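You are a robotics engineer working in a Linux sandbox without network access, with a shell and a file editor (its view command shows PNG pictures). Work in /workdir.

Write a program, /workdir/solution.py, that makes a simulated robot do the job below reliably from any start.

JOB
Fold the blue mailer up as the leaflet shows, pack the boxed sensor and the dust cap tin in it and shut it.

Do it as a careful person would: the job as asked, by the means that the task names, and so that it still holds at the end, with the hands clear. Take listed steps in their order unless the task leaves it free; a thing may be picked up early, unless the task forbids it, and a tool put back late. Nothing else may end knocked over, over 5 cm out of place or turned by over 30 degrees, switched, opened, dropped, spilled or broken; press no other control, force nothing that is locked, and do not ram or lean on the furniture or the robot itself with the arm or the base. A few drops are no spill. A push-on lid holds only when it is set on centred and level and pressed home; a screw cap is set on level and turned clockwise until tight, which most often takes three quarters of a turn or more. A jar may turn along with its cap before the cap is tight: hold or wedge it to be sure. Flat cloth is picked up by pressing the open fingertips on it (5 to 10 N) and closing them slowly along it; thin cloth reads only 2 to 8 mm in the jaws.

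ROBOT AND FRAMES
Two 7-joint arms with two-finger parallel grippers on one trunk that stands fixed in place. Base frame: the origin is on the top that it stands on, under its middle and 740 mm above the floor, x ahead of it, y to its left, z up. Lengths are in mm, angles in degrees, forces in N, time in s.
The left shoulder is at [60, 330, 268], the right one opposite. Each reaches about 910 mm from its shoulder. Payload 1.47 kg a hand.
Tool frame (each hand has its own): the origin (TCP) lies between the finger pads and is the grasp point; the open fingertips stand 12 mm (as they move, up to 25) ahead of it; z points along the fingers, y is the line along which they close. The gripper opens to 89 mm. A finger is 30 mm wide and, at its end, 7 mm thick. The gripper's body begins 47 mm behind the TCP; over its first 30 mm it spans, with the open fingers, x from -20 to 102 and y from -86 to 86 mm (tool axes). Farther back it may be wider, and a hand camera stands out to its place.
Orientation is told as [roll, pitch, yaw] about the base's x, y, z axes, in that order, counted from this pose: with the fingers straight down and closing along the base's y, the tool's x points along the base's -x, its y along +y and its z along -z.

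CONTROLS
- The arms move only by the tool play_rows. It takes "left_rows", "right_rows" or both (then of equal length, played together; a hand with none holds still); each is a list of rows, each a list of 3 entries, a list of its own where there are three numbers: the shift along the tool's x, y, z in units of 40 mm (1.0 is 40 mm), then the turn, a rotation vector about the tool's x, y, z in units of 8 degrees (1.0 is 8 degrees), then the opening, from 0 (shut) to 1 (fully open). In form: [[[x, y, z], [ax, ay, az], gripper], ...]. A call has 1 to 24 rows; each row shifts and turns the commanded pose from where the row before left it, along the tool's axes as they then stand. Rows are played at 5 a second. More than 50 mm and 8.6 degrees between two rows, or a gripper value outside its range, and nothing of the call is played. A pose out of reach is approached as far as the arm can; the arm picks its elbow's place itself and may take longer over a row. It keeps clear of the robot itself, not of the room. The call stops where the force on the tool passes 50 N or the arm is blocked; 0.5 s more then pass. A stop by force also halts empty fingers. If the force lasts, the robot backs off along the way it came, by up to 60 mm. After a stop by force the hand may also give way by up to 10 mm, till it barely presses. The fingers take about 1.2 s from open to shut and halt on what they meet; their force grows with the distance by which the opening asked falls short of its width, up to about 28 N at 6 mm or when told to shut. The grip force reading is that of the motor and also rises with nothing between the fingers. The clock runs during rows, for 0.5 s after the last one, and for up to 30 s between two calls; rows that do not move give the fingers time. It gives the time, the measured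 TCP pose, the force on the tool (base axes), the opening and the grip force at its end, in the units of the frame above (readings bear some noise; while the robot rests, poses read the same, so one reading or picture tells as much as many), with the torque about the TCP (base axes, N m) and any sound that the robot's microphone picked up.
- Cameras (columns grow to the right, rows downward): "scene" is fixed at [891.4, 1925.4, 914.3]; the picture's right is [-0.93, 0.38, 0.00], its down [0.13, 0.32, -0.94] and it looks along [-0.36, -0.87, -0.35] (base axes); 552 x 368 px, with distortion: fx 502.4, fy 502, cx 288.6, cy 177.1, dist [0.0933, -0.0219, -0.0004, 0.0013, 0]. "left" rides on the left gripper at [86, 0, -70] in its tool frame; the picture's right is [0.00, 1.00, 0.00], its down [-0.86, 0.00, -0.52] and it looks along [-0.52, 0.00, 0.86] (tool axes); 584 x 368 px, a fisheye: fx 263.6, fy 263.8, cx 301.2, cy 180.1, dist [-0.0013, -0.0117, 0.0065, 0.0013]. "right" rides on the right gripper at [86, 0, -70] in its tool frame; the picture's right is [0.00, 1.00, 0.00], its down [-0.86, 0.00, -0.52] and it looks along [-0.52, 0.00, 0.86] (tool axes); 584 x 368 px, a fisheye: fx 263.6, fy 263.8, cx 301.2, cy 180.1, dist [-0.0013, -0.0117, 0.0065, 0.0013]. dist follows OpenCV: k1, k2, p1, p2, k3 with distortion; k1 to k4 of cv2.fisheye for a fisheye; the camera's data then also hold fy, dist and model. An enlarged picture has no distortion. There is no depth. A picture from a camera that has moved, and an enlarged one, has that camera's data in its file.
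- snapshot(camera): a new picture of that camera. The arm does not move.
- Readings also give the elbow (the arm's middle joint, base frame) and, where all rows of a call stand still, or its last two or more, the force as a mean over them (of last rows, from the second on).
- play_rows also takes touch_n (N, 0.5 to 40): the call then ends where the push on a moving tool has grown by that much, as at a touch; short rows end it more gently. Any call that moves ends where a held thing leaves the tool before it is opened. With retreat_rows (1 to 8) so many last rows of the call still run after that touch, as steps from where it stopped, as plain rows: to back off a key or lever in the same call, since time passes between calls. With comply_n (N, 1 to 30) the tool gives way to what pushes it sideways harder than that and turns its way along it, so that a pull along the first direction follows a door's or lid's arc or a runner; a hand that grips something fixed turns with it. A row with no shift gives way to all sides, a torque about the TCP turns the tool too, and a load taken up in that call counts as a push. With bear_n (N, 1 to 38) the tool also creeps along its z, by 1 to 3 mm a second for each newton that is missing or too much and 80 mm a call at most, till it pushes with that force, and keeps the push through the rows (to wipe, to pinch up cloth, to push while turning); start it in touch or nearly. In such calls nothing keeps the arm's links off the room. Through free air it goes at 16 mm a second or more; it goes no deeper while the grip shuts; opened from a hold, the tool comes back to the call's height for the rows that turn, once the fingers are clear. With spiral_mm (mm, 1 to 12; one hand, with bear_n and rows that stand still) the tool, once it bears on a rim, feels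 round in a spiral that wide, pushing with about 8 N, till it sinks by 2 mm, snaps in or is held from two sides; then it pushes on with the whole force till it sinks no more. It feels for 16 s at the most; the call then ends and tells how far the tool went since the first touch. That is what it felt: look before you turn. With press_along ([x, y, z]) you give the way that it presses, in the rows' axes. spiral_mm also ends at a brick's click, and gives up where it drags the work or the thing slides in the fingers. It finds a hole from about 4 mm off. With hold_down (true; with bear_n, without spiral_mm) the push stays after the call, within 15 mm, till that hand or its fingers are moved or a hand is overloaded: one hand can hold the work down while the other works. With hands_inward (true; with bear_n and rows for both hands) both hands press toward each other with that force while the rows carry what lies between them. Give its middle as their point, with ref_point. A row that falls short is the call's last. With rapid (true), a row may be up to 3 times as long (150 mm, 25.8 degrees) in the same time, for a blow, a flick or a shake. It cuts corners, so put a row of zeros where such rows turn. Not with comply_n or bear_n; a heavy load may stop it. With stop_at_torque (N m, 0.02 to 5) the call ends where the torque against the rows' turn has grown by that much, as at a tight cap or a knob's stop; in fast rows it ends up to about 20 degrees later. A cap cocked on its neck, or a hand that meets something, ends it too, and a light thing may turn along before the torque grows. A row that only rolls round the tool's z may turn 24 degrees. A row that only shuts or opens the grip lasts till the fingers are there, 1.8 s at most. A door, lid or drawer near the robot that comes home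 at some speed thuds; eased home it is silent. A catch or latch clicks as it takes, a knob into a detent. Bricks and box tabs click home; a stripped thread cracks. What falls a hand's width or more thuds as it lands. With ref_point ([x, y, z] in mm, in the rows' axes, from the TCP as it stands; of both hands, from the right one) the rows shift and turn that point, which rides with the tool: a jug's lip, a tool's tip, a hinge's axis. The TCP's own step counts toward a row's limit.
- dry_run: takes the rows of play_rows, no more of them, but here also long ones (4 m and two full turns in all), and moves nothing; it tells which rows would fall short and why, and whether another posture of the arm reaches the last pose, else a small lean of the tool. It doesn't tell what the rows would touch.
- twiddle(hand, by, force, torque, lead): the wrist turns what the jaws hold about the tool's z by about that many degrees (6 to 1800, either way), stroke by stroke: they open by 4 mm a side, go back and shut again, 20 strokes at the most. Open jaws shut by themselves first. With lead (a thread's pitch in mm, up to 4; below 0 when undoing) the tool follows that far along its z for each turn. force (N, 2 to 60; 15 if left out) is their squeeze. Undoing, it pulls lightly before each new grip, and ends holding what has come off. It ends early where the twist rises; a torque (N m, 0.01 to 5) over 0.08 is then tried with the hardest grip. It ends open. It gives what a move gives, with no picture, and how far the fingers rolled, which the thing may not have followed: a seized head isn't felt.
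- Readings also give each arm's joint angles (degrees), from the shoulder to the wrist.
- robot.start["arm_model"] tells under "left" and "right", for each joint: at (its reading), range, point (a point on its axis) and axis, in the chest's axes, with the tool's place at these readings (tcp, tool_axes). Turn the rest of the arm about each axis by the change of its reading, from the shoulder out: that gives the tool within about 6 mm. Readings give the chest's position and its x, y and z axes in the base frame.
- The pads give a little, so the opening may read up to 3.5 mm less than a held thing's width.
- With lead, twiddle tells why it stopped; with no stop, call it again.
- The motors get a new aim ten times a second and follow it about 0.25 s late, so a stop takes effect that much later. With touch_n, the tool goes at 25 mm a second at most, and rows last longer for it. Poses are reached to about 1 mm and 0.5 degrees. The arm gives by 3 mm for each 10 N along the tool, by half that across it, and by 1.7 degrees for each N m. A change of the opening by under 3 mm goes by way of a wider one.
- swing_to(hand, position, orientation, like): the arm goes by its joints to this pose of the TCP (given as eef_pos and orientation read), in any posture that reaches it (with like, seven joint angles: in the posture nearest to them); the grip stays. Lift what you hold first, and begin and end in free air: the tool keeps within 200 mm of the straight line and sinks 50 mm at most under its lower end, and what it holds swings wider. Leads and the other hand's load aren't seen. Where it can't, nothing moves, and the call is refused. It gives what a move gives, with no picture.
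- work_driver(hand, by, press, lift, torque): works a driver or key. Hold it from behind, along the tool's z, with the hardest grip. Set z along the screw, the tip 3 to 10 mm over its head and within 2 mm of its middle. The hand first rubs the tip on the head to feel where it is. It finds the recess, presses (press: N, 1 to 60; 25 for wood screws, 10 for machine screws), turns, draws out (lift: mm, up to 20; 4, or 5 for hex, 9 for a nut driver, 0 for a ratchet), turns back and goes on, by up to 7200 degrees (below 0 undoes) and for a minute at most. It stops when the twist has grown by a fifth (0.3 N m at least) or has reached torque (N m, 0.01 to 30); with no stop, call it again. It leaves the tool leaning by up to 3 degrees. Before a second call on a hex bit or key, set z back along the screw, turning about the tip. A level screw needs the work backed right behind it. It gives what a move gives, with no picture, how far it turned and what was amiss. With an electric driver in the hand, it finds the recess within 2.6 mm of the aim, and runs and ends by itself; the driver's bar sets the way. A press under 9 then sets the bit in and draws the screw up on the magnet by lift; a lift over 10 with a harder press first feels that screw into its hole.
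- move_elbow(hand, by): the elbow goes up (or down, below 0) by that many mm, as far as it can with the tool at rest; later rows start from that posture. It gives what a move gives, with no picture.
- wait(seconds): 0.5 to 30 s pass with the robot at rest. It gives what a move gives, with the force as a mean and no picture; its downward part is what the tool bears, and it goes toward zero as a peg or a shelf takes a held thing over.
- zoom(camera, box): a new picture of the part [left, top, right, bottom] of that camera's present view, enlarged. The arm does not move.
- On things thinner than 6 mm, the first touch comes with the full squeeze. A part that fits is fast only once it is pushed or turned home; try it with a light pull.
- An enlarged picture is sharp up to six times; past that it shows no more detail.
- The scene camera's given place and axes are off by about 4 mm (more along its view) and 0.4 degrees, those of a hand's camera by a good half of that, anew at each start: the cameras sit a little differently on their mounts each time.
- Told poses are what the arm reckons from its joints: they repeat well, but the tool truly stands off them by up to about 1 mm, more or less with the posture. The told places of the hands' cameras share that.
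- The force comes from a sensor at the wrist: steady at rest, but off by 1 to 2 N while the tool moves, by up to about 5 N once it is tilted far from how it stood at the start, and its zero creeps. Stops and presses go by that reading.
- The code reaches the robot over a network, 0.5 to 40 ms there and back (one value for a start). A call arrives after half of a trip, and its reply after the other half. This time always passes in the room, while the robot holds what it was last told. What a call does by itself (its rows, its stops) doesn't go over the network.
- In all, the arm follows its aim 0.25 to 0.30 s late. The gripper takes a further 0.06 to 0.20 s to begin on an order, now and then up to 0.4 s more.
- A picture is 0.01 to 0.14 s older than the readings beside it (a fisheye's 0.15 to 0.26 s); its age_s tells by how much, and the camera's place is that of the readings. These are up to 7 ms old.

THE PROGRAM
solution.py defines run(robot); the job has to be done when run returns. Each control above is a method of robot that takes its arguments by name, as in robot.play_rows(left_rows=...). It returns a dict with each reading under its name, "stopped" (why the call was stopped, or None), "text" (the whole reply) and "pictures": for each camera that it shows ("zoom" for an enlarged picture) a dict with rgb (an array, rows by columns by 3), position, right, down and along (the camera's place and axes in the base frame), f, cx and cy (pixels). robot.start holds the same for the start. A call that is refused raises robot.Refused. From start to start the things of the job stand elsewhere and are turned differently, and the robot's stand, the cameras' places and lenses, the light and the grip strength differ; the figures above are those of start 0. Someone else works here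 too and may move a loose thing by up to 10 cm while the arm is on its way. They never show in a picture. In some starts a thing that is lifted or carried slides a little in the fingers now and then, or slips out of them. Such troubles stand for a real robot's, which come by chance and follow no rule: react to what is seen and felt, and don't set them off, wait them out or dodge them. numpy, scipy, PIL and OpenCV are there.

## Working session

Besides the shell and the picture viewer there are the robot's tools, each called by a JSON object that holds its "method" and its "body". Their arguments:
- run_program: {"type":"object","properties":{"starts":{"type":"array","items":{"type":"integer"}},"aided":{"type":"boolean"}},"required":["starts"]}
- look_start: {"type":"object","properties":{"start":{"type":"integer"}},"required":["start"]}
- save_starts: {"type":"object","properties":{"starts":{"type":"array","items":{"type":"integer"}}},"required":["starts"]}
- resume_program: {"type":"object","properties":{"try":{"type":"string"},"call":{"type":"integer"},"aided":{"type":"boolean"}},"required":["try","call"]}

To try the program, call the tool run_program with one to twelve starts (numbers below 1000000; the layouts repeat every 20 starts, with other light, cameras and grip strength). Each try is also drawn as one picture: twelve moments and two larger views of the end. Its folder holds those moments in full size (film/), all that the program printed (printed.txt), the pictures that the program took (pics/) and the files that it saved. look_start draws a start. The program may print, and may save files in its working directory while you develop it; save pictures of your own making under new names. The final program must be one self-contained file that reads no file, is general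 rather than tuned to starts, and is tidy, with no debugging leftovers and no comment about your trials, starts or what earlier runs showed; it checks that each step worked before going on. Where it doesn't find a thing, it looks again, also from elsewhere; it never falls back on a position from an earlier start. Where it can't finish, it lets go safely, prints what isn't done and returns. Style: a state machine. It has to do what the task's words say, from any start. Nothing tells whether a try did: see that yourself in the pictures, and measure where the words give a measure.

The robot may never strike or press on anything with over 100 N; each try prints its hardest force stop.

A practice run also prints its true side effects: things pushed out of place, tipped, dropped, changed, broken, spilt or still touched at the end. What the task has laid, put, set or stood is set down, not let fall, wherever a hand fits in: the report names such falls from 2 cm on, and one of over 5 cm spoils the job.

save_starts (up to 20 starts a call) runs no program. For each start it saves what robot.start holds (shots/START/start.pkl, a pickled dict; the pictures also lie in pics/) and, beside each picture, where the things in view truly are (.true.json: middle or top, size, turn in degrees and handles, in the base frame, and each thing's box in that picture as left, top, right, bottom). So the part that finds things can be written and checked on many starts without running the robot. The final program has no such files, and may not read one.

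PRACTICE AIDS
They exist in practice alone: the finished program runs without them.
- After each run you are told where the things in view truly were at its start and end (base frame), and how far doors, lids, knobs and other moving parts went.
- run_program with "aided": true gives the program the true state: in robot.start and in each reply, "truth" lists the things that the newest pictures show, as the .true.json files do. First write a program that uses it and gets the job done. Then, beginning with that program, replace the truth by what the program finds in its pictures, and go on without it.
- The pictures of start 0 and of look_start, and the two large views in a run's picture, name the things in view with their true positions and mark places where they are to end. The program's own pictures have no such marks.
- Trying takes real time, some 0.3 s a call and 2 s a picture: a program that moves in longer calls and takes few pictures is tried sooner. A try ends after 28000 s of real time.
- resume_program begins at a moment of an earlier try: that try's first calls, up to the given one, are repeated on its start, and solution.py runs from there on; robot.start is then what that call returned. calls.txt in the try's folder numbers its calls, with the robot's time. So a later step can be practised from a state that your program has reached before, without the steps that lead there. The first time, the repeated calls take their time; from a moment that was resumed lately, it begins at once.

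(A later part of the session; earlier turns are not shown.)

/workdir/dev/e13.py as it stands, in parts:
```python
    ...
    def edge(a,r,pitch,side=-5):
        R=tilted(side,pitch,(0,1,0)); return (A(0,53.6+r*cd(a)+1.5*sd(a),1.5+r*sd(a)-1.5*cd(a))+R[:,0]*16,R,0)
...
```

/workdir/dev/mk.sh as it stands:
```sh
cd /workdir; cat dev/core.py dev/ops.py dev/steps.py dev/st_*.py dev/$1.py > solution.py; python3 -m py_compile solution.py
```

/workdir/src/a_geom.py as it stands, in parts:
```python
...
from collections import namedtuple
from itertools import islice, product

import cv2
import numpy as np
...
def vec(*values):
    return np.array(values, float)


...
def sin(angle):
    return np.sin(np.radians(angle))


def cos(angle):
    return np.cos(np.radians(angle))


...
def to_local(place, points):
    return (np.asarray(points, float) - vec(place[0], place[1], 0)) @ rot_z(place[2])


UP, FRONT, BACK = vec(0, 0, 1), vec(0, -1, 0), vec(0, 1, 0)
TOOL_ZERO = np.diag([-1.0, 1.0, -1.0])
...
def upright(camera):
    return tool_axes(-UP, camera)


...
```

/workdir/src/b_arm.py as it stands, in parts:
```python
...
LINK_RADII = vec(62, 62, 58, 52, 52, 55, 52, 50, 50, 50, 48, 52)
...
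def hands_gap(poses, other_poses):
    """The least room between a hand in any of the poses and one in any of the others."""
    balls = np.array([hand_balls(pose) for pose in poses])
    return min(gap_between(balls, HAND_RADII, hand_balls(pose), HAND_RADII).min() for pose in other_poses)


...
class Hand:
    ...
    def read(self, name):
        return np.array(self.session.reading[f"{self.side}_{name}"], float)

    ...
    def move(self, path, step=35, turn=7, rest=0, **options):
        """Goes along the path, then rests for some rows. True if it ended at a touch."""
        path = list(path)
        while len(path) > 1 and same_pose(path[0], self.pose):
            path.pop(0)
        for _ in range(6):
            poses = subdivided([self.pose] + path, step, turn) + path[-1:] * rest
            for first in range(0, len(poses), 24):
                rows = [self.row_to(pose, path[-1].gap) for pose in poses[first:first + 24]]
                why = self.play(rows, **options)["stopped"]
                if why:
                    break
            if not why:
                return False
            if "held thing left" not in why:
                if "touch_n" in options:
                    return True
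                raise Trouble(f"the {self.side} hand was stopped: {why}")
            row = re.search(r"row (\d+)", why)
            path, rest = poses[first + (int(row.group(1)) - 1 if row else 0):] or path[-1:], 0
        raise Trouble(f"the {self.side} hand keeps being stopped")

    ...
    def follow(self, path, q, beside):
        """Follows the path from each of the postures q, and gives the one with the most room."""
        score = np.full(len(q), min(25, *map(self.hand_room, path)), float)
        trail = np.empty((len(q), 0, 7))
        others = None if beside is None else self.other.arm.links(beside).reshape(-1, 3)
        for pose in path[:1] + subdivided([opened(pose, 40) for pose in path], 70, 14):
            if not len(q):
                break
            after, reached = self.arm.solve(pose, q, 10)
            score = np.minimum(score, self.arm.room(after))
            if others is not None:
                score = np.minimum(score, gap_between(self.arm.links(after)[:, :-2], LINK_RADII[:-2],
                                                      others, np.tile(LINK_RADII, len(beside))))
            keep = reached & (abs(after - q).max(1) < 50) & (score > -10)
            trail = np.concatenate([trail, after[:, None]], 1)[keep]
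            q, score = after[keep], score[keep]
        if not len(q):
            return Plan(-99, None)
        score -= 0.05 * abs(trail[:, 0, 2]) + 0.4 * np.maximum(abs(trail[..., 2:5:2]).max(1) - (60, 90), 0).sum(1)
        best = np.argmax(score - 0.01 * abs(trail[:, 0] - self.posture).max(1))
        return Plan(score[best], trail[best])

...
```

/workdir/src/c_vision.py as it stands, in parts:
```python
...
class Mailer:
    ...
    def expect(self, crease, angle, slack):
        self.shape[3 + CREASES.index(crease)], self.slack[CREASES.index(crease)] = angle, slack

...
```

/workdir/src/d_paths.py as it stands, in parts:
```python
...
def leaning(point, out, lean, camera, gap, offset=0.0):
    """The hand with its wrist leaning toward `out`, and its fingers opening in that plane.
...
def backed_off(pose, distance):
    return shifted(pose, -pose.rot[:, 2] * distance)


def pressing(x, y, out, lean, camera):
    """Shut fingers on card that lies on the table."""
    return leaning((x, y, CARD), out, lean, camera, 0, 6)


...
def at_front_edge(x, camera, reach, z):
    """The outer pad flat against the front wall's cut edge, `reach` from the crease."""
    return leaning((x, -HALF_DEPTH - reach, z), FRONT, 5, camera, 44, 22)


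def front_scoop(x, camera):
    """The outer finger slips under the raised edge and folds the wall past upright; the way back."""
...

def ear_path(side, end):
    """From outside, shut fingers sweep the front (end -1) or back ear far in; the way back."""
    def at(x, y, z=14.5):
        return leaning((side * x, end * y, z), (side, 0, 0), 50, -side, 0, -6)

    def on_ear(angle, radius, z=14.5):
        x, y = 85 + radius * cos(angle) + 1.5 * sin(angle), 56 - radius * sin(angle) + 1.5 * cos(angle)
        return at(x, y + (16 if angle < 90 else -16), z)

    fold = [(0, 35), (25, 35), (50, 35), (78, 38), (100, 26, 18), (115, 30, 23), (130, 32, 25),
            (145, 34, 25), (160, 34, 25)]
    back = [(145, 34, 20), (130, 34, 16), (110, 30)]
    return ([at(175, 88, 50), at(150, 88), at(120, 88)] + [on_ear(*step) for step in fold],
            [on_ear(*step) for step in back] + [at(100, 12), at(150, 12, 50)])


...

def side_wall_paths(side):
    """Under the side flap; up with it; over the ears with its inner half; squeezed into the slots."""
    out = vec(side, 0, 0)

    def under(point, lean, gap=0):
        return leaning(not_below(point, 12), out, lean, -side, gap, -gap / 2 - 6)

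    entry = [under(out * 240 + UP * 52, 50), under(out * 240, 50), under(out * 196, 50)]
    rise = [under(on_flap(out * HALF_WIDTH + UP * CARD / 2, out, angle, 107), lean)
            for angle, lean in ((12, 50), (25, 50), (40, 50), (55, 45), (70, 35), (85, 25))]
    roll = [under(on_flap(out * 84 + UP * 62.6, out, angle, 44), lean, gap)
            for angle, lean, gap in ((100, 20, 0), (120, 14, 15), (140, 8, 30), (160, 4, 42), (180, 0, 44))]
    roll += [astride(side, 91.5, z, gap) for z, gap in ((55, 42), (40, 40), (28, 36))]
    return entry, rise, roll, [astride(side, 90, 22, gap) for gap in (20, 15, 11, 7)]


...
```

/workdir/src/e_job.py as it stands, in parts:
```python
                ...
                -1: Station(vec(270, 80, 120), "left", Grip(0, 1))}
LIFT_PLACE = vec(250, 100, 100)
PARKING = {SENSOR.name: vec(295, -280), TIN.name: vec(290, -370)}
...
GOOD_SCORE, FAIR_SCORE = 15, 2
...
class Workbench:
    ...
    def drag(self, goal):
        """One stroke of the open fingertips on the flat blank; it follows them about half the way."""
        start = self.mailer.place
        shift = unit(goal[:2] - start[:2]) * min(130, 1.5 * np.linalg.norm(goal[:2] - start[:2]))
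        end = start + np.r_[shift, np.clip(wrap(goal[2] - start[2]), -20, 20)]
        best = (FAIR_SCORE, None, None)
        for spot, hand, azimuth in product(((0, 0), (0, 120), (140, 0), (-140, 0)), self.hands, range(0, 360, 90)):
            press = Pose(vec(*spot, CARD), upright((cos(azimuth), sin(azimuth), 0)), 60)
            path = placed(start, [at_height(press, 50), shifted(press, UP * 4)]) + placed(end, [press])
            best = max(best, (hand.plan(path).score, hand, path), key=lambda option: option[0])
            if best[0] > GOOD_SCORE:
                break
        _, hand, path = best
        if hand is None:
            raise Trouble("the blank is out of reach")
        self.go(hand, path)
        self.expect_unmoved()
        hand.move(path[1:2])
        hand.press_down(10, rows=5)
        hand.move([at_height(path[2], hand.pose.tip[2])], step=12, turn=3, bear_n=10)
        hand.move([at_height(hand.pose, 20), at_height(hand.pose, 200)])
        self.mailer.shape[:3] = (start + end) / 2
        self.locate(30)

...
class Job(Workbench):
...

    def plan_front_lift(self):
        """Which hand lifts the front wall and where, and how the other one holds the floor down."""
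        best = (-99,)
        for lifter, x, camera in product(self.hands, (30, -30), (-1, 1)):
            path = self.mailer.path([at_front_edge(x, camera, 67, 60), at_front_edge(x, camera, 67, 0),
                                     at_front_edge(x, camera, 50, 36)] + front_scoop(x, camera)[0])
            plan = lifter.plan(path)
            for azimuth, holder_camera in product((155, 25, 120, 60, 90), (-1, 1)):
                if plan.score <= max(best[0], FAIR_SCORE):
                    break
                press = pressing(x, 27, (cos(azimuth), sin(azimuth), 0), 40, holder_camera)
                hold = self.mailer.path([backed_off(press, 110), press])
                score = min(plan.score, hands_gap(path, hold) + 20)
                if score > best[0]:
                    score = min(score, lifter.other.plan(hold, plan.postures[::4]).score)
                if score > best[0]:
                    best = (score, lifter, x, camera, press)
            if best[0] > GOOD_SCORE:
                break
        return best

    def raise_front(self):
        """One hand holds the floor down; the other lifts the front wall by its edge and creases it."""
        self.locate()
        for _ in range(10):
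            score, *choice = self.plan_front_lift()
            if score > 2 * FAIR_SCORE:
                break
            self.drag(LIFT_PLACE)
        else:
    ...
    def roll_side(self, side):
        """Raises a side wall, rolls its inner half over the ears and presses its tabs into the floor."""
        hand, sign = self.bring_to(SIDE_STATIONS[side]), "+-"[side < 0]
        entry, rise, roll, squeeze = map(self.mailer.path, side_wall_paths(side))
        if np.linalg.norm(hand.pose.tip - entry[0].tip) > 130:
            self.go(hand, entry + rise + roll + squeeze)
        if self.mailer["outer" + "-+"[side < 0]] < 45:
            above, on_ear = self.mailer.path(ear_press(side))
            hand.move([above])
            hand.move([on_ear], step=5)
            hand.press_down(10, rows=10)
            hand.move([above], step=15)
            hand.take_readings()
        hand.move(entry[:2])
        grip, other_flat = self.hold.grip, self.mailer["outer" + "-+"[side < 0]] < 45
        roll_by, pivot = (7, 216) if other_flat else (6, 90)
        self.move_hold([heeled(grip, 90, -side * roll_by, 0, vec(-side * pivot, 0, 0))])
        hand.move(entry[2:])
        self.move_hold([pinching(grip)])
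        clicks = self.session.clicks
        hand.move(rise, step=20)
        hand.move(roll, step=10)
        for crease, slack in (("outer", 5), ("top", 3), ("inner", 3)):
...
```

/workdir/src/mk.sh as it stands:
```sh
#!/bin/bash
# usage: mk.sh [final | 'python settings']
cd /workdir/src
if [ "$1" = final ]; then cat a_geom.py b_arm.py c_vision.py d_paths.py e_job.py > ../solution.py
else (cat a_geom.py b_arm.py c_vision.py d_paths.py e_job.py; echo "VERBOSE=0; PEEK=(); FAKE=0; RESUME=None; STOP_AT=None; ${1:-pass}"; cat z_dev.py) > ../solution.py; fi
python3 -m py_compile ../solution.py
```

```bash
cd /workdir; python3 - <<'E'
s=open('src/e_job.py').read()
a=s.index("    def plan_front_lift(self):"); b=s.index("    def raise_front(self):")
s=s[:a]+'''    def plan_front_lift(self):
        """Which hand lifts the front wall and where, and how the other one holds the floor down."""
        best = (-99,)
        for lifter, x, camera in product(self.hands, (30, -30), (-1, 1)):
            path = self.mailer.path([at_front_edge(x, camera, 67, 60), at_front_edge(x, camera, 67, 0),
                                     at_front_edge(x, camera, 50, 36)] + front_scoop(x, camera)[0])
            plan = lifter.plan(path)
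            if plan.score < FAIR_SCORE:
                continue
            home = to_local(self.mailer.place, lifter.other.arm.foot)
            leans = sorted((vec(cos(a), sin(a), 0) for a in (25, 60, 90, 120, 155)), key=lambda out: -out @ home)
            for out, holder_camera in product(leans[:3], (-1, 1)):
                press = pressing(x, 27, out, 40, holder_camera)
                hold = self.mailer.path([backed_off(press, 110), press])
                score = min(plan.score, hands_gap(path, hold) + 20, lifter.other.plan(hold, plan.postures[::4]).score)
                best = max(best, (score, lifter, x, camera, press), key=first)
                if score > GOOD_SCORE:
                    return best
        return best

'''+s[b:]
s=s.replace("key=lambda option: option[0]","key=first")
s=s.replace("LIFT_PLACE = vec(250, 100, 100)","LIFT_PLACE = vec(260, 80, 100)")
a=s.index('''        if self.mailer["outer" + "-+"[side < 0]] < 45:
            above, on_ear'''); b=s.index("        hand.move(entry[:2])\n        grip, other_flat")
s=s[:a]+'''        behind, nudge = map(self.mailer.path, back_wall_nudge(side))
        hand.move(behind)
        hand.move(nudge, step=12, rest=5)
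        hand.move(behind[::-1], step=15)
        self.mailer.expect("back", 86, 4)
'''+s[b:]
open('src/e_job.py','w').write(s)
s=open('src/a_geom.py').read()
s=s.replace("from itertools import islice, product\n","from itertools import islice, product\nfrom operator import itemgetter\n")
s=s.replace("UP, FRONT, BACK =","first = itemgetter(0)\nUP, FRONT, BACK =")
open('src/a_geom.py','w').write(s)
s=open('src/d_paths.py').read()
a=s.index("def ear_path(side, end):"); b=s.index("def side_wall_paths(")
s=s[:a]+'''def from_side(side, x, y, z):
    """Shut fingers that slant in from the side; the point is on their upper edge."""
    return leaning((side * x, y, z), (side, 0, 0), 50, -side, 0, -6)


def ear_path(side, end):
    """From outside, the fingers sweep the front (end -1) or back ear far in; the way back."""
    def at(x, y, z=14.5):
        return from_side(side, x, end * y, z)

    def on_ear(angle, radius, z=14.5):
        x, y = 85 + radius * cos(angle) + 1.5 * sin(angle), 56 - radius * sin(angle) + 1.5 * cos(angle)
        return at(x, y + (16 if angle < 90 else -16), z)

    fold = [(0, 35), (25, 35), (50, 35), (78, 38), (100, 26, 18), (115, 30, 23), (130, 32, 25),
            (145, 34, 25), (160, 34, 25)]
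    back = [(145, 34, 20), (130, 34, 16), (110, 30)]
    return ([at(175, 88, 50), at(150, 88), at(120, 88)] + [on_ear(*step) for step in fold],
            [on_ear(*step) for step in back] + [at(100, 12), at(150, 12, 50)])


def back_wall_nudge(side):
    """The way round behind the lid's wing, and the push that sets the back wall upright."""
    way = [(190, 12, 70), (175, 130, 125), (105, 130, 125), (105, 100, 125)]
    return [from_side(side, *step) for step in way], [from_side(side, 105, 50, 125)]


'''+s[b:]
open('src/d_paths.py','w').write(s)
s=open('src/b_arm.py').read()
s=s.replace("others, np.tile(LINK_RADII, len(beside))))","others, np.tile(LINK_RADII, len(beside))) - 25)")
s=s.replace("for first in range(0, len(poses), 24):","for done in range(0, len(poses), 24):").replace("poses[first:first + 24]","poses[done:done + 24]").replace("poses[first + (int","poses[done + (int")
open('src/b_arm.py','w').write(s)
E
timeout 550 python3 dev/fake2.py 0 1 2 3 4 5 6 7 8 9 11 12 13 14 15 16 17 18 2>&1 | grep -v -e Gimbal -e "is folded" | cut -c1-150 | paste -s -d' ' | sed 's/####/\n/g' | grep -v "warns 0" | cut -c1-400; grep "==" runs/034_start7/log.txt
```

```text
== find the things call0 t0.0 real0
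== make room call23 t41.5 real53
== raise the front wall call53 t84.3 real113
== set the front wall call85 t126.0 real193
== raise the back wall call109 t165.3 real279
== fold the left ears call153 t227.7 real425
== lock the left wall call194 t281.3 real557
```

```bash
cd /workdir; src/mk.sh 'TRIES=1; PEEK=("roll_side","shut","fold_tuck")'
```

```text
(no output)
```

{"method": "run_program", "body": {"starts": [0,7,12,13], "aided": true}}

```text
start 0: the program ran to its end; ended at 635 s after 439 calls; force stops 2, the hardest at 51 N; side effects: none; picture: runs/036_start0/film.png
truly, at the start (base frame, mm): blue mailer middle [199.0, 81.0, 2.0], turned 126.0 degrees; boxed sensor middle [225.0, -218.0, 10.0], turned -41.0 degrees; blue mailer inside top [196.0, 79.0, 3.0], turned 126.0 degrees; dust cap tin middle [240.0, -320.0, 9.0], turned -59.0 degrees; blue mailer left front ear middle [330.0, 42.0, 2.0], turned to -0.0 degrees (shut 90.0, open 0.0); blue mailer left wall top middle [289.0, -42.0, 2.0], turned to 0.0 degrees (shut 90.0, open 0.0); blue mailer left outer wall middle [269.0, -15.0, 2.0], turned to -0.0 degrees (shut 90.0, open 0.0); blue mailer left inner wall middle [309.0, -69.0, 2.0], turned to 0.0 degrees (shut 90.0, open 0.0); blue mailer front wall middle [267.0, 131.0, 2.0], turned to 0.0 degrees (shut 90.0, open 0.0); blue mailer left back ear middle [196.0, -55.0, 2.0], turned to 0.0 degrees (shut 90.0, open 0.0); blue mailer back wall middle [131.0, 32.0, 2.0], turned to -0.0 degrees (shut 90.0, open 0.0); blue mailer right front ear middle [202.0, 218.0, 2.0], turned to -0.0 degrees (shut 90.0, open 0.0); blue mailer right outer wall middle [129.0, 178.0, 2.0], turned to -0.0 degrees (shut 90.0, open 0.0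); blue mailer left lid wing middle [123.0, -97.0, 2.0], turned to 0.0 degrees (shut 90.0, open 0.0); blue mailer right wall top middle [110.0, 205.0, 2.0], turned to 0.0 degrees (shut 90.0, open 0.0); blue mailer lid middle [65.0, -16.0, 2.0], turned to -0.0 degrees (shut 90.0, open 0.0)
truly, at the end (base frame, mm): blue mailer middle [324.0, 105.0, 2.0], turned 119.0 degrees; boxed sensor middle [337.0, 69.0, 13.0], turned 30.0 degrees; blue mailer tuck flap middle [323.0, 105.0, 163.0], turned to 77.8 degrees (shut 90.0, open 0.0); blue mailer lid middle [289.0, 86.0, 113.0], turned to 12.3 degrees (shut 90.0, open 0.0); blue mailer right lid wing middle [270.0, 166.0, 108.0], turned to 83.5 degrees (shut 90.0, open 0.0); blue mailer left lid wing middle [344.0, 30.0, 108.0], turned to 94.0 degrees (shut 90.0, open 0.0); blue mailer front wall middle [371.0, 131.0, 32.0], turned to 90.6 degrees (shut 90.0, open 0.0); blue mailer left wall top middle [365.0, 30.0, 63.0], turned to 84.3 degrees (shut 90.0, open 0.0); blue mailer left inner wall middle [363.0, 34.0, 33.0], turned to 95.0 degrees (shut 90.0, open 0.0); blue mailer right outer wall middle [281.0, 183.0, 32.0], turned to 89.6 degrees (shut 90.0, open 0.0); blue mailer back wall middle [278.0, 80.0, 32.0], turned to 91.3 degrees (shut 90.0, open 0.0); blue mailer left outer wall middle [366.0, 27.0, 32.0], turned to 89.6 degrees (shut 90.0, open 0.0)
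truly, parts that move: blue mailer left front ear turns from 90 (shut) to 0 (open) degrees: -0 at the start, -19.9 to 159.5 on the way, 89.5 at the end; blue mailer left wall top turns from 90 (shut) to 0 (open) degrees: 0 at the start, 0 to 97.9 on the way, 84.3 at the end; blue mailer left outer wall turns from 90 (shut) to 0 (open) degrees: -0 at the start, -0.7 to 90.4 on the way, 89.6 at the end; blue mailer left inner wall turns from 90 (shut) to 0 (open) degrees: 0 at the start, 0 to 109.7 on the way, 95 at the end; blue mailer front wall turns from 90 (shut) to 0 (open) degrees: 0 at the start, 0 to 145.2 on the way, 90.6 at the end; blue mailer left back ear turns from 90 (shut) to 0 (open) degrees: 0 at the start, -30.6 to 151.3 on the way, 89.5 at the end; blue mailer back wall turns from 90 (shut) to 0 (open) degrees: -0 at the start, -0 to 148.8 on the way, 91.3 at the end; blue mailer right front ear turns from 90 (shut) to 0 (open) degrees: -0 at the start, -19.9 to 157.9 on the way, 89.5 at the end
solution.py:1805: UserWarning: Gimbal lock detected. Setting third angle to zero since it is not possible to uniquely determine all angles.
  _travel(h,path,height)

start 7: the program ran to its end; ended at 378 s after 262 calls; force stops 0; side effects: none; picture: runs/036_start7/film.png
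truly, at the start (base frame, mm): blue mailer middle [326.0, 239.0, 2.0], turned 129.0 degrees; boxed sensor middle [319.0, -157.0, 10.0], turned 97.0 degrees; blue mailer inside top [322.0, 236.0, 3.0], turned 129.0 degrees; dust cap tin middle [347.0, 10.0, 9.0], turned -101.0 degrees; blue mailer right front ear middle [322.0, 375.0, 2.0], turned to -0.0 degrees (shut 90.0, open 0.0); blue mailer front wall middle [391.0, 291.0, 2.0], turned to 0.0 degrees (shut 90.0, open 0.0); blue mailer left inner wall middle [442.0, 94.0, 2.0], turned to 0.0 degrees (shut 90.0, open 0.0); blue mailer right outer wall middle [251.0, 332.0, 2.0], turned to -0.0 degrees (shut 90.0, open 0.0); blue mailer right wall top middle [230.0, 358.0, 2.0], turned to 0.0 degrees (shut 90.0, open 0.0); blue mailer left front ear middle [458.0, 206.0, 2.0], turned to -0.0 degrees (shut 90.0, open 0.0); blue mailer left wall top middle [421.0, 120.0, 2.0], turned to -0.0 degrees (shut 90.0, open 0.0); blue mailer right inner wall middle [209.0, 384.0, 2.0], turned to 0.0 degrees (shut 90.0, open 0.0); blue mailer left back ear middle [329.0, 103.0, 2.0], turned to 0.0 degrees (shut 90.0, open 0.0); blue mailer left outer wall middle [400.0, 146.0, 2.0], turned to -0.0 degrees (shut 90.0, open 0.0); blue mailer left lid wing middle [258.0, 57.0, 2.0], turned to 0.0 degrees (shut 90.0, open 0.0); blue mailer right back ear middle [193.0, 272.0, 2.0], turned to 0.0 degrees (shut 90.0, open 0.0)
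truly, at the end (base frame, mm): blue mailer middle [260.0, 33.0, 2.0], turned 110.0 degrees; boxed sensor middle [294.0, -279.0, 10.0], turned 0.0 degrees; blue mailer inside top [256.0, 31.0, 3.0], turned 110.0 degrees; dust cap tin middle [288.0, -372.0, 9.0], turned -100.0 degrees; blue mailer left inner wall middle [297.0, -68.0, 68.0], turned to 47.3 degrees (shut 90.0, open 0.0); blue mailer left lid wing middle [238.0, -81.0, 115.0], turned to -0.1 degrees (shut 90.0, open 0.0); blue mailer left wall top middle [306.0, -91.0, 47.0], turned to 53.6 degrees (shut 90.0, open 0.0); blue mailer left front ear middle [319.0, -35.0, 32.0], turned to 91.6 degrees (shut 90.0, open 0.0); blue mailer left outer wall middle [299.0, -71.0, 23.0], turned to 43.5 degrees (shut 90.0, open 0.0); blue mailer left back ear middle [261.0, -61.0, 32.0], turned to 82.0 degrees (shut 90.0, open 0.0); blue mailer right front ear middle [277.0, 155.0, 30.0], turned to -7.3 degrees (shut 90.0, open 0.0); blue mailer front wall middle [312.0, 52.0, 32.0], turned to 86.2 degrees (shut 90.0, open 0.0); blue mailer lid middle [203.0, 12.0, 114.0], turned to -0.0 degrees (shut 90.0, open 0.0); blue mailer right lid wing middle [169.0, 105.0, 115.0], turned to 0.8 degrees (shut 90.0, open 0.0); blue mailer tuck flap middle [199.0, 10.0, 193.0], turned to 1.1 degrees (shut 90.0, open 0.0); blue mailer back wall middle [208.0, 14.0, 32.0], turned to 86.5 degrees (shut 90.0, open 0.0)
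truly, parts that move: blue mailer right front ear turns from 90 (shut) to 0 (open) degrees: -0 at the start, -18.9 to -0 on the way, -7.3 at the end; blue mailer front wall turns from 90 (shut) to 0 (open) degrees: 0 at the start, 0 to 144.8 on the way, 86.2 at the end; blue mailer left inner wall turns from 90 (shut) to 0 (open) degrees: 0 at the start, 0 to 83.8 on the way, 47.3 at the end; blue mailer right outer wall turns from 90 (shut) to 0 (open) degrees: -0 at the start, -0.1 to 3.8 on the way, 0.2 at the end; blue mailer right wall top turns from 90 (shut) to 0 (open) degrees: 0 at the start, -0.7 to 1.5 on the way, 1 at the end; blue mailer left front ear turns from 90 (shut) to 0 (open) degrees: -0 at the start, -18.9 to 159.2 on the way, 91.6 at the end; blue mailer left wall top turns from 90 (shut) to 0 (open) degrees: -0 at the start, -0 to 96.7 on the way, 53.6 at the end; blue mailer right inner wall turns from 90 (shut) to 0 (open) degrees: 0 at the start, 0 to 0.8 on the way, 0.6 at the end

start 12: the program ran to its end; ended at 89 s after 59 calls; force stops 0; side effects: none; picture: runs/036_start12/film.png
truly, at the start (base frame, mm): blue mailer middle [272.0, 335.0, 2.0], turned 100.0 degrees; boxed sensor middle [227.0, -124.0, 10.0], turned 170.0 degrees; blue mailer inside top [268.0, 334.0, 3.0], turned 100.0 degrees; dust cap tin middle [258.0, -5.0, 9.0], turned 157.0 degrees; blue mailer right front ear middle [335.0, 456.0, 2.0], turned to -0.0 degrees (shut 90.0, open 0.0); blue mailer right wall top middle [246.0, 486.0, 2.0], turned to 0.0 degrees (shut 90.0, open 0.0); blue mailer right inner wall middle [240.0, 518.0, 2.0], turned to 0.0 degrees (shut 90.0, open 0.0); blue mailer right outer wall middle [252.0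, 452.0, 2.0], turned to -0.0 degrees (shut 90.0, open 0.0); blue mailer front wall middle [354.0, 349.0, 2.0], turned to 0.0 degrees (shut 90.0, open 0.0); blue mailer left inner wall middle [304.0, 151.0, 2.0], turned to 0.0 degrees (shut 90.0, open 0.0); blue mailer right back ear middle [172.0, 428.0, 2.0], turned to 0.0 degrees (shut 90.0, open 0.0); blue mailer left wall top middle [298.0, 184.0, 2.0], turned to 0.0 degrees (shut 90.0, open 0.0); blue mailer left front ear middle [372.0, 242.0, 2.0], turned to -0.0 degrees (shut 90.0, open 0.0); blue mailer left outer wall middle [292.0, 218.0, 2.0], turned to -0.0 degrees (shut 90.0, open 0.0); blue mailer back wall middle [189.0, 321.0, 2.0], turned to -0.0 degrees (shut 90.0, open 0.0)
truly, at the end (base frame, mm): blue mailer middle [272.0, 335.0, 2.0], turned 100.0 degrees; boxed sensor middle [298.0, -279.0, 10.0], turned -180.0 degrees; blue mailer inside top [268.0, 334.0, 3.0], turned 100.0 degrees; dust cap tin middle [289.0, -371.0, 9.0], turned 157.0 degrees; blue mailer left back ear middle [209.0, 214.0, 2.0], turned to 0.0 degrees (shut 90.0, open 0.0); blue mailer back wall middle [189.0, 321.0, 2.0], turned to -0.0 degrees (shut 90.0, open 0.0); blue mailer left outer wall middle [292.0, 218.0, 2.0], turned to -0.0 degrees (shut 90.0, open 0.0); blue mailer left lid wing middle [124.0, 209.0, 2.0], turned to 0.0 degrees (shut 90.0, open 0.0); blue mailer lid middle [108.0, 307.0, 2.0], turned to -0.0 degrees (shut 90.0, open 0.0); blue mailer left wall top middle [298.0, 184.0, 2.0], turned to 0.0 degrees (shut 90.0, open 0.0); blue mailer left inner wall middle [304.0, 151.0, 2.0], turned to 0.0 degrees (shut 90.0, open 0.0); blue mailer left front ear middle [372.0, 242.0, 2.0], turned to -0.0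 degrees (shut 90.0, open 0.0); blue mailer front wall middle [354.0, 349.0, 2.0], turned to 0.0 degrees (shut 90.0, open 0.0); blue mailer right back ear middle [172.0, 428.0, 2.0], turned to 0.0 degrees (shut 90.0, open 0.0); blue mailer right outer wall middle [252.0, 452.0, 2.0], turned to -0.0 degrees (shut 90.0, open 0.0); blue mailer right lid wing middle [91.0, 404.0, 2.0], turned to 0.0 degrees (shut 90.0, open 0.0)
truly, parts that move: blue mailer right front ear turns from 90 (shut) to 0 (open) degrees: -0 at the start, -0 to -0 on the way, -0 at the end; blue mailer right wall top turns from 90 (shut) to 0 (open) degrees: 0 at the start, 0 to 0 on the way, 0 at the end; blue mailer right inner wall turns from 90 (shut) to 0 (open) degrees: 0 at the start, 0 to 0 on the way, 0 at the end; blue mailer right outer wall turns from 90 (shut) to 0 (open) degrees: -0 at the start, -0 to -0 on the way, -0 at the end; blue mailer front wall turns from 90 (shut) to 0 (open) degrees: 0 at the start, 0 to 0 on the way, 0 at the end; blue mailer left inner wall turns from 90 (shut) to 0 (open) degrees: 0 at the start, 0 to 0 on the way, 0 at the end; blue mailer right back ear turns from 90 (shut) to 0 (open) degrees: 0 at the start, 0 to 0 on the way, 0 at the end; blue mailer left wall top turns from 90 (shut) to 0 (open) degrees: 0 at the start, 0 to 0 on the way, 0 at the end

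start 13: the program ran to its end; ended at 111 s after 77 calls; force stops 1, the hardest at 50 N; side effects: none; picture: runs/036_start13/film.png
truly, at the start (base frame, mm): blue mailer middle [205.0, 85.0, 2.0], turned 107.0 degrees; boxed sensor middle [188.0, -208.0, 10.0], turned 163.0 degrees; blue mailer inside top [202.0, 84.0, 3.0], turned 107.0 degrees; dust cap tin middle [101.0, -92.0, 11.0], turned -47.0 degrees; blue mailer front wall middle [285.0, 110.0, 2.0], turned to -0.0 degrees (shut 90.0, open 0.0); blue mailer right front ear middle [252.0, 213.0, 2.0], turned to -0.0 degrees (shut 90.0, open 0.0); blue mailer left inner wall middle [261.0, -93.0, 2.0], turned to 0.0 degrees (shut 90.0, open 0.0); blue mailer left front ear middle [317.0, 6.0, 2.0], turned to -0.0 degrees (shut 90.0, open 0.0); blue mailer left wall top middle [251.0, -61.0, 2.0], turned to 0.0 degrees (shut 90.0, open 0.0); blue mailer left outer wall middle [241.0, -29.0, 2.0], turned to 0.0 degrees (shut 90.0, open 0.0); blue mailer right outer wall middle [170.0, 198.0, 2.0], turned to -0.0 degrees (shut 90.0, open 0.0); blue mailer right wall top middle [160.0, 231.0, 2.0], turned to 0.0 degrees (shut 90.0, open 0.0); blue mailer left back ear middle [159.0, -43.0, 2.0], turned to 0.0 degrees (shut 90.0, open 0.0); blue mailer right inner wall middle [150.0, 263.0, 2.0], turned to 0.0 degrees (shut 90.0, open 0.0); blue mailer back wall middle [125.0, 60.0, 2.0], turned to -0.0 degrees (shut 90.0, open 0.0); blue mailer right back ear middle [94.0, 164.0, 2.0], turned to 0.0 degrees (shut 90.0, open 0.0)
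truly, at the end (base frame, mm): blue mailer middle [202.0, 82.0, 2.0], turned 107.0 degrees; boxed sensor middle [297.0, -279.0, 10.0], turned 180.0 degrees; blue mailer inside top [198.0, 81.0, 3.0], turned 107.0 degrees; dust cap tin middle [289.0, -372.0, 9.0], turned -45.0 degrees; blue mailer back wall middle [122.0, 57.0, 2.0], turned to 0.0 degrees (shut 90.0, open 0.0); blue mailer lid middle [43.0, 33.0, 2.0], turned to -0.0 degrees (shut 90.0, open 0.0); blue mailer front wall middle [282.0, 107.0, 2.0], turned to 1.2 degrees (shut 90.0, open 0.0); blue mailer left back ear middle [155.0, -46.0, 2.0], turned to 0.1 degrees (shut 90.0, open 0.0); blue mailer left front ear middle [313.0, 3.0, 2.0], turned to 0.0 degrees (shut 90.0, open 0.0); blue mailer left lid wing middle [72.0, -62.0, 2.0], turned to 0.0 degrees (shut 90.0, open 0.0); blue mailer right back ear middle [91.0, 161.0, 2.0], turned to 0.0 degrees (shut 90.0, open 0.0); blue mailer right lid wing middle [13.0, 128.0, 2.0], turned to -0.0 degrees (shut 90.0, open 0.0); blue mailer tuck flap middle [-32.0, 10.0, 2.0], turned to -0.0 degrees (shut 90.0, open 0.0); blue mailer left outer wall middle [237.0, -32.0, 2.0], turned to 0.1 degrees (shut 90.0, open 0.0); blue mailer right outer wall middle [167.0, 196.0, 2.0], turned to 0.2 degrees (shut 90.0, open 0.0); blue mailer right front ear middle [249.0, 210.0, 2.0], turned to -0.0 degrees (shut 90.0, open 0.0)
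truly, parts that move: blue mailer front wall turns from 90 (shut) to 0 (open) degrees: -0 at the start, -0 to 2.4 on the way, 1.2 at the end; blue mailer right front ear turns from 90 (shut) to 0 (open) degrees: -0 at the start, -0 to -0 on the way, -0 at the end; blue mailer left inner wall turns from 90 (shut) to 0 (open) degrees: 0 at the start, 0 to 0 on the way, -0 at the end; blue mailer left front ear turns from 90 (shut) to 0 (open) degrees: -0 at the start, -0 to -0 on the way, 0 at the end; blue mailer left wall top turns from 90 (shut) to 0 (open) degrees: 0 at the start, 0 to 0 on the way, -0 at the end; blue mailer left outer wall turns from 90 (shut) to 0 (open) degrees: 0 at the start, 0 to 0.1 on the way, 0.1 at the end; blue mailer right outer wall turns from 90 (shut) to 0 (open) degrees: -0 at the start, -0 to 0.2 on the way, 0.2 at the end; blue mailer right wall top turns from 90 (shut) to 0 (open) degrees: 0 at the start, 0 to 0 on the way, 0 at the end
```

```bash
cd /workdir; ls runs | tail -12; wc -l src/*.py; cat src/mk.sh; cat dev/log.sh; ls runs/036_start0
```

```text
033_start12
033_start13
033_start7
034_start0
034_start12
034_start13
034_start7
035_start0
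036_start0
036_start12
036_start13
036_start7
  147 src/a_geom.py
  278 src/b_arm.py
  339 src/c_vision.py
  225 src/d_paths.py
  751 src/e_job.py
   24 src/x1.py
   91 src/z_dev.py
 1855 total
#!/bin/bash
# usage: mk.sh [final | 'python settings']
cd /workdir/src
if [ "$1" = final ]; then cat a_geom.py b_arm.py c_vision.py d_paths.py e_job.py > ../solution.py
else (cat a_geom.py b_arm.py c_vision.py d_paths.py e_job.py; echo "VERBOSE=0; PEEK=(); FAKE=0; RESUME=None; STOP_AT=None; ${1:-pass}"; cat z_dev.py) > ../solution.py; fi
python3 -m py_compile ../solution.py
#!/bin/bash
cd /workdir; d=$(ls -d runs/* | tail -${1:-1} | head -1); echo $d; cat $d/log.txt | cut -c1-260
calls.txt
film
film.png
log.txt
look1.pkl
look10.pkl
look11.pkl
look12.pkl
look13.pkl
look14.pkl
look15.pkl
look16.pkl
look17.pkl
look18.pkl
look19.pkl
look2.pkl
look20.pkl
look21.pkl
look22.pkl
look23.pkl
look24.pkl
look25.pkl
look26.pkl
look27.pkl
look28.pkl
look29.pkl
look3.pkl
look30.pkl
look31.pkl
look32.pkl
look33.pkl
look34.pkl
look35.pkl
look36.pkl
look37.pkl
look38.pkl
look39.pkl
look4.pkl
look40.pkl
look41.pkl
look5.pkl
look6.pkl
look7.pkl
look8.pkl
look9.pkl
pics
printed.txt
solution.py
state0.pkl
state106.pkl
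state138.pkl
state169.pkl
state211.pkl
state23.pkl
state245.pkl
state289.pkl
state324.pkl
state347.pkl
state379.pkl
state415.pkl
state423.pkl
state53.pkl
state85.pkl
```

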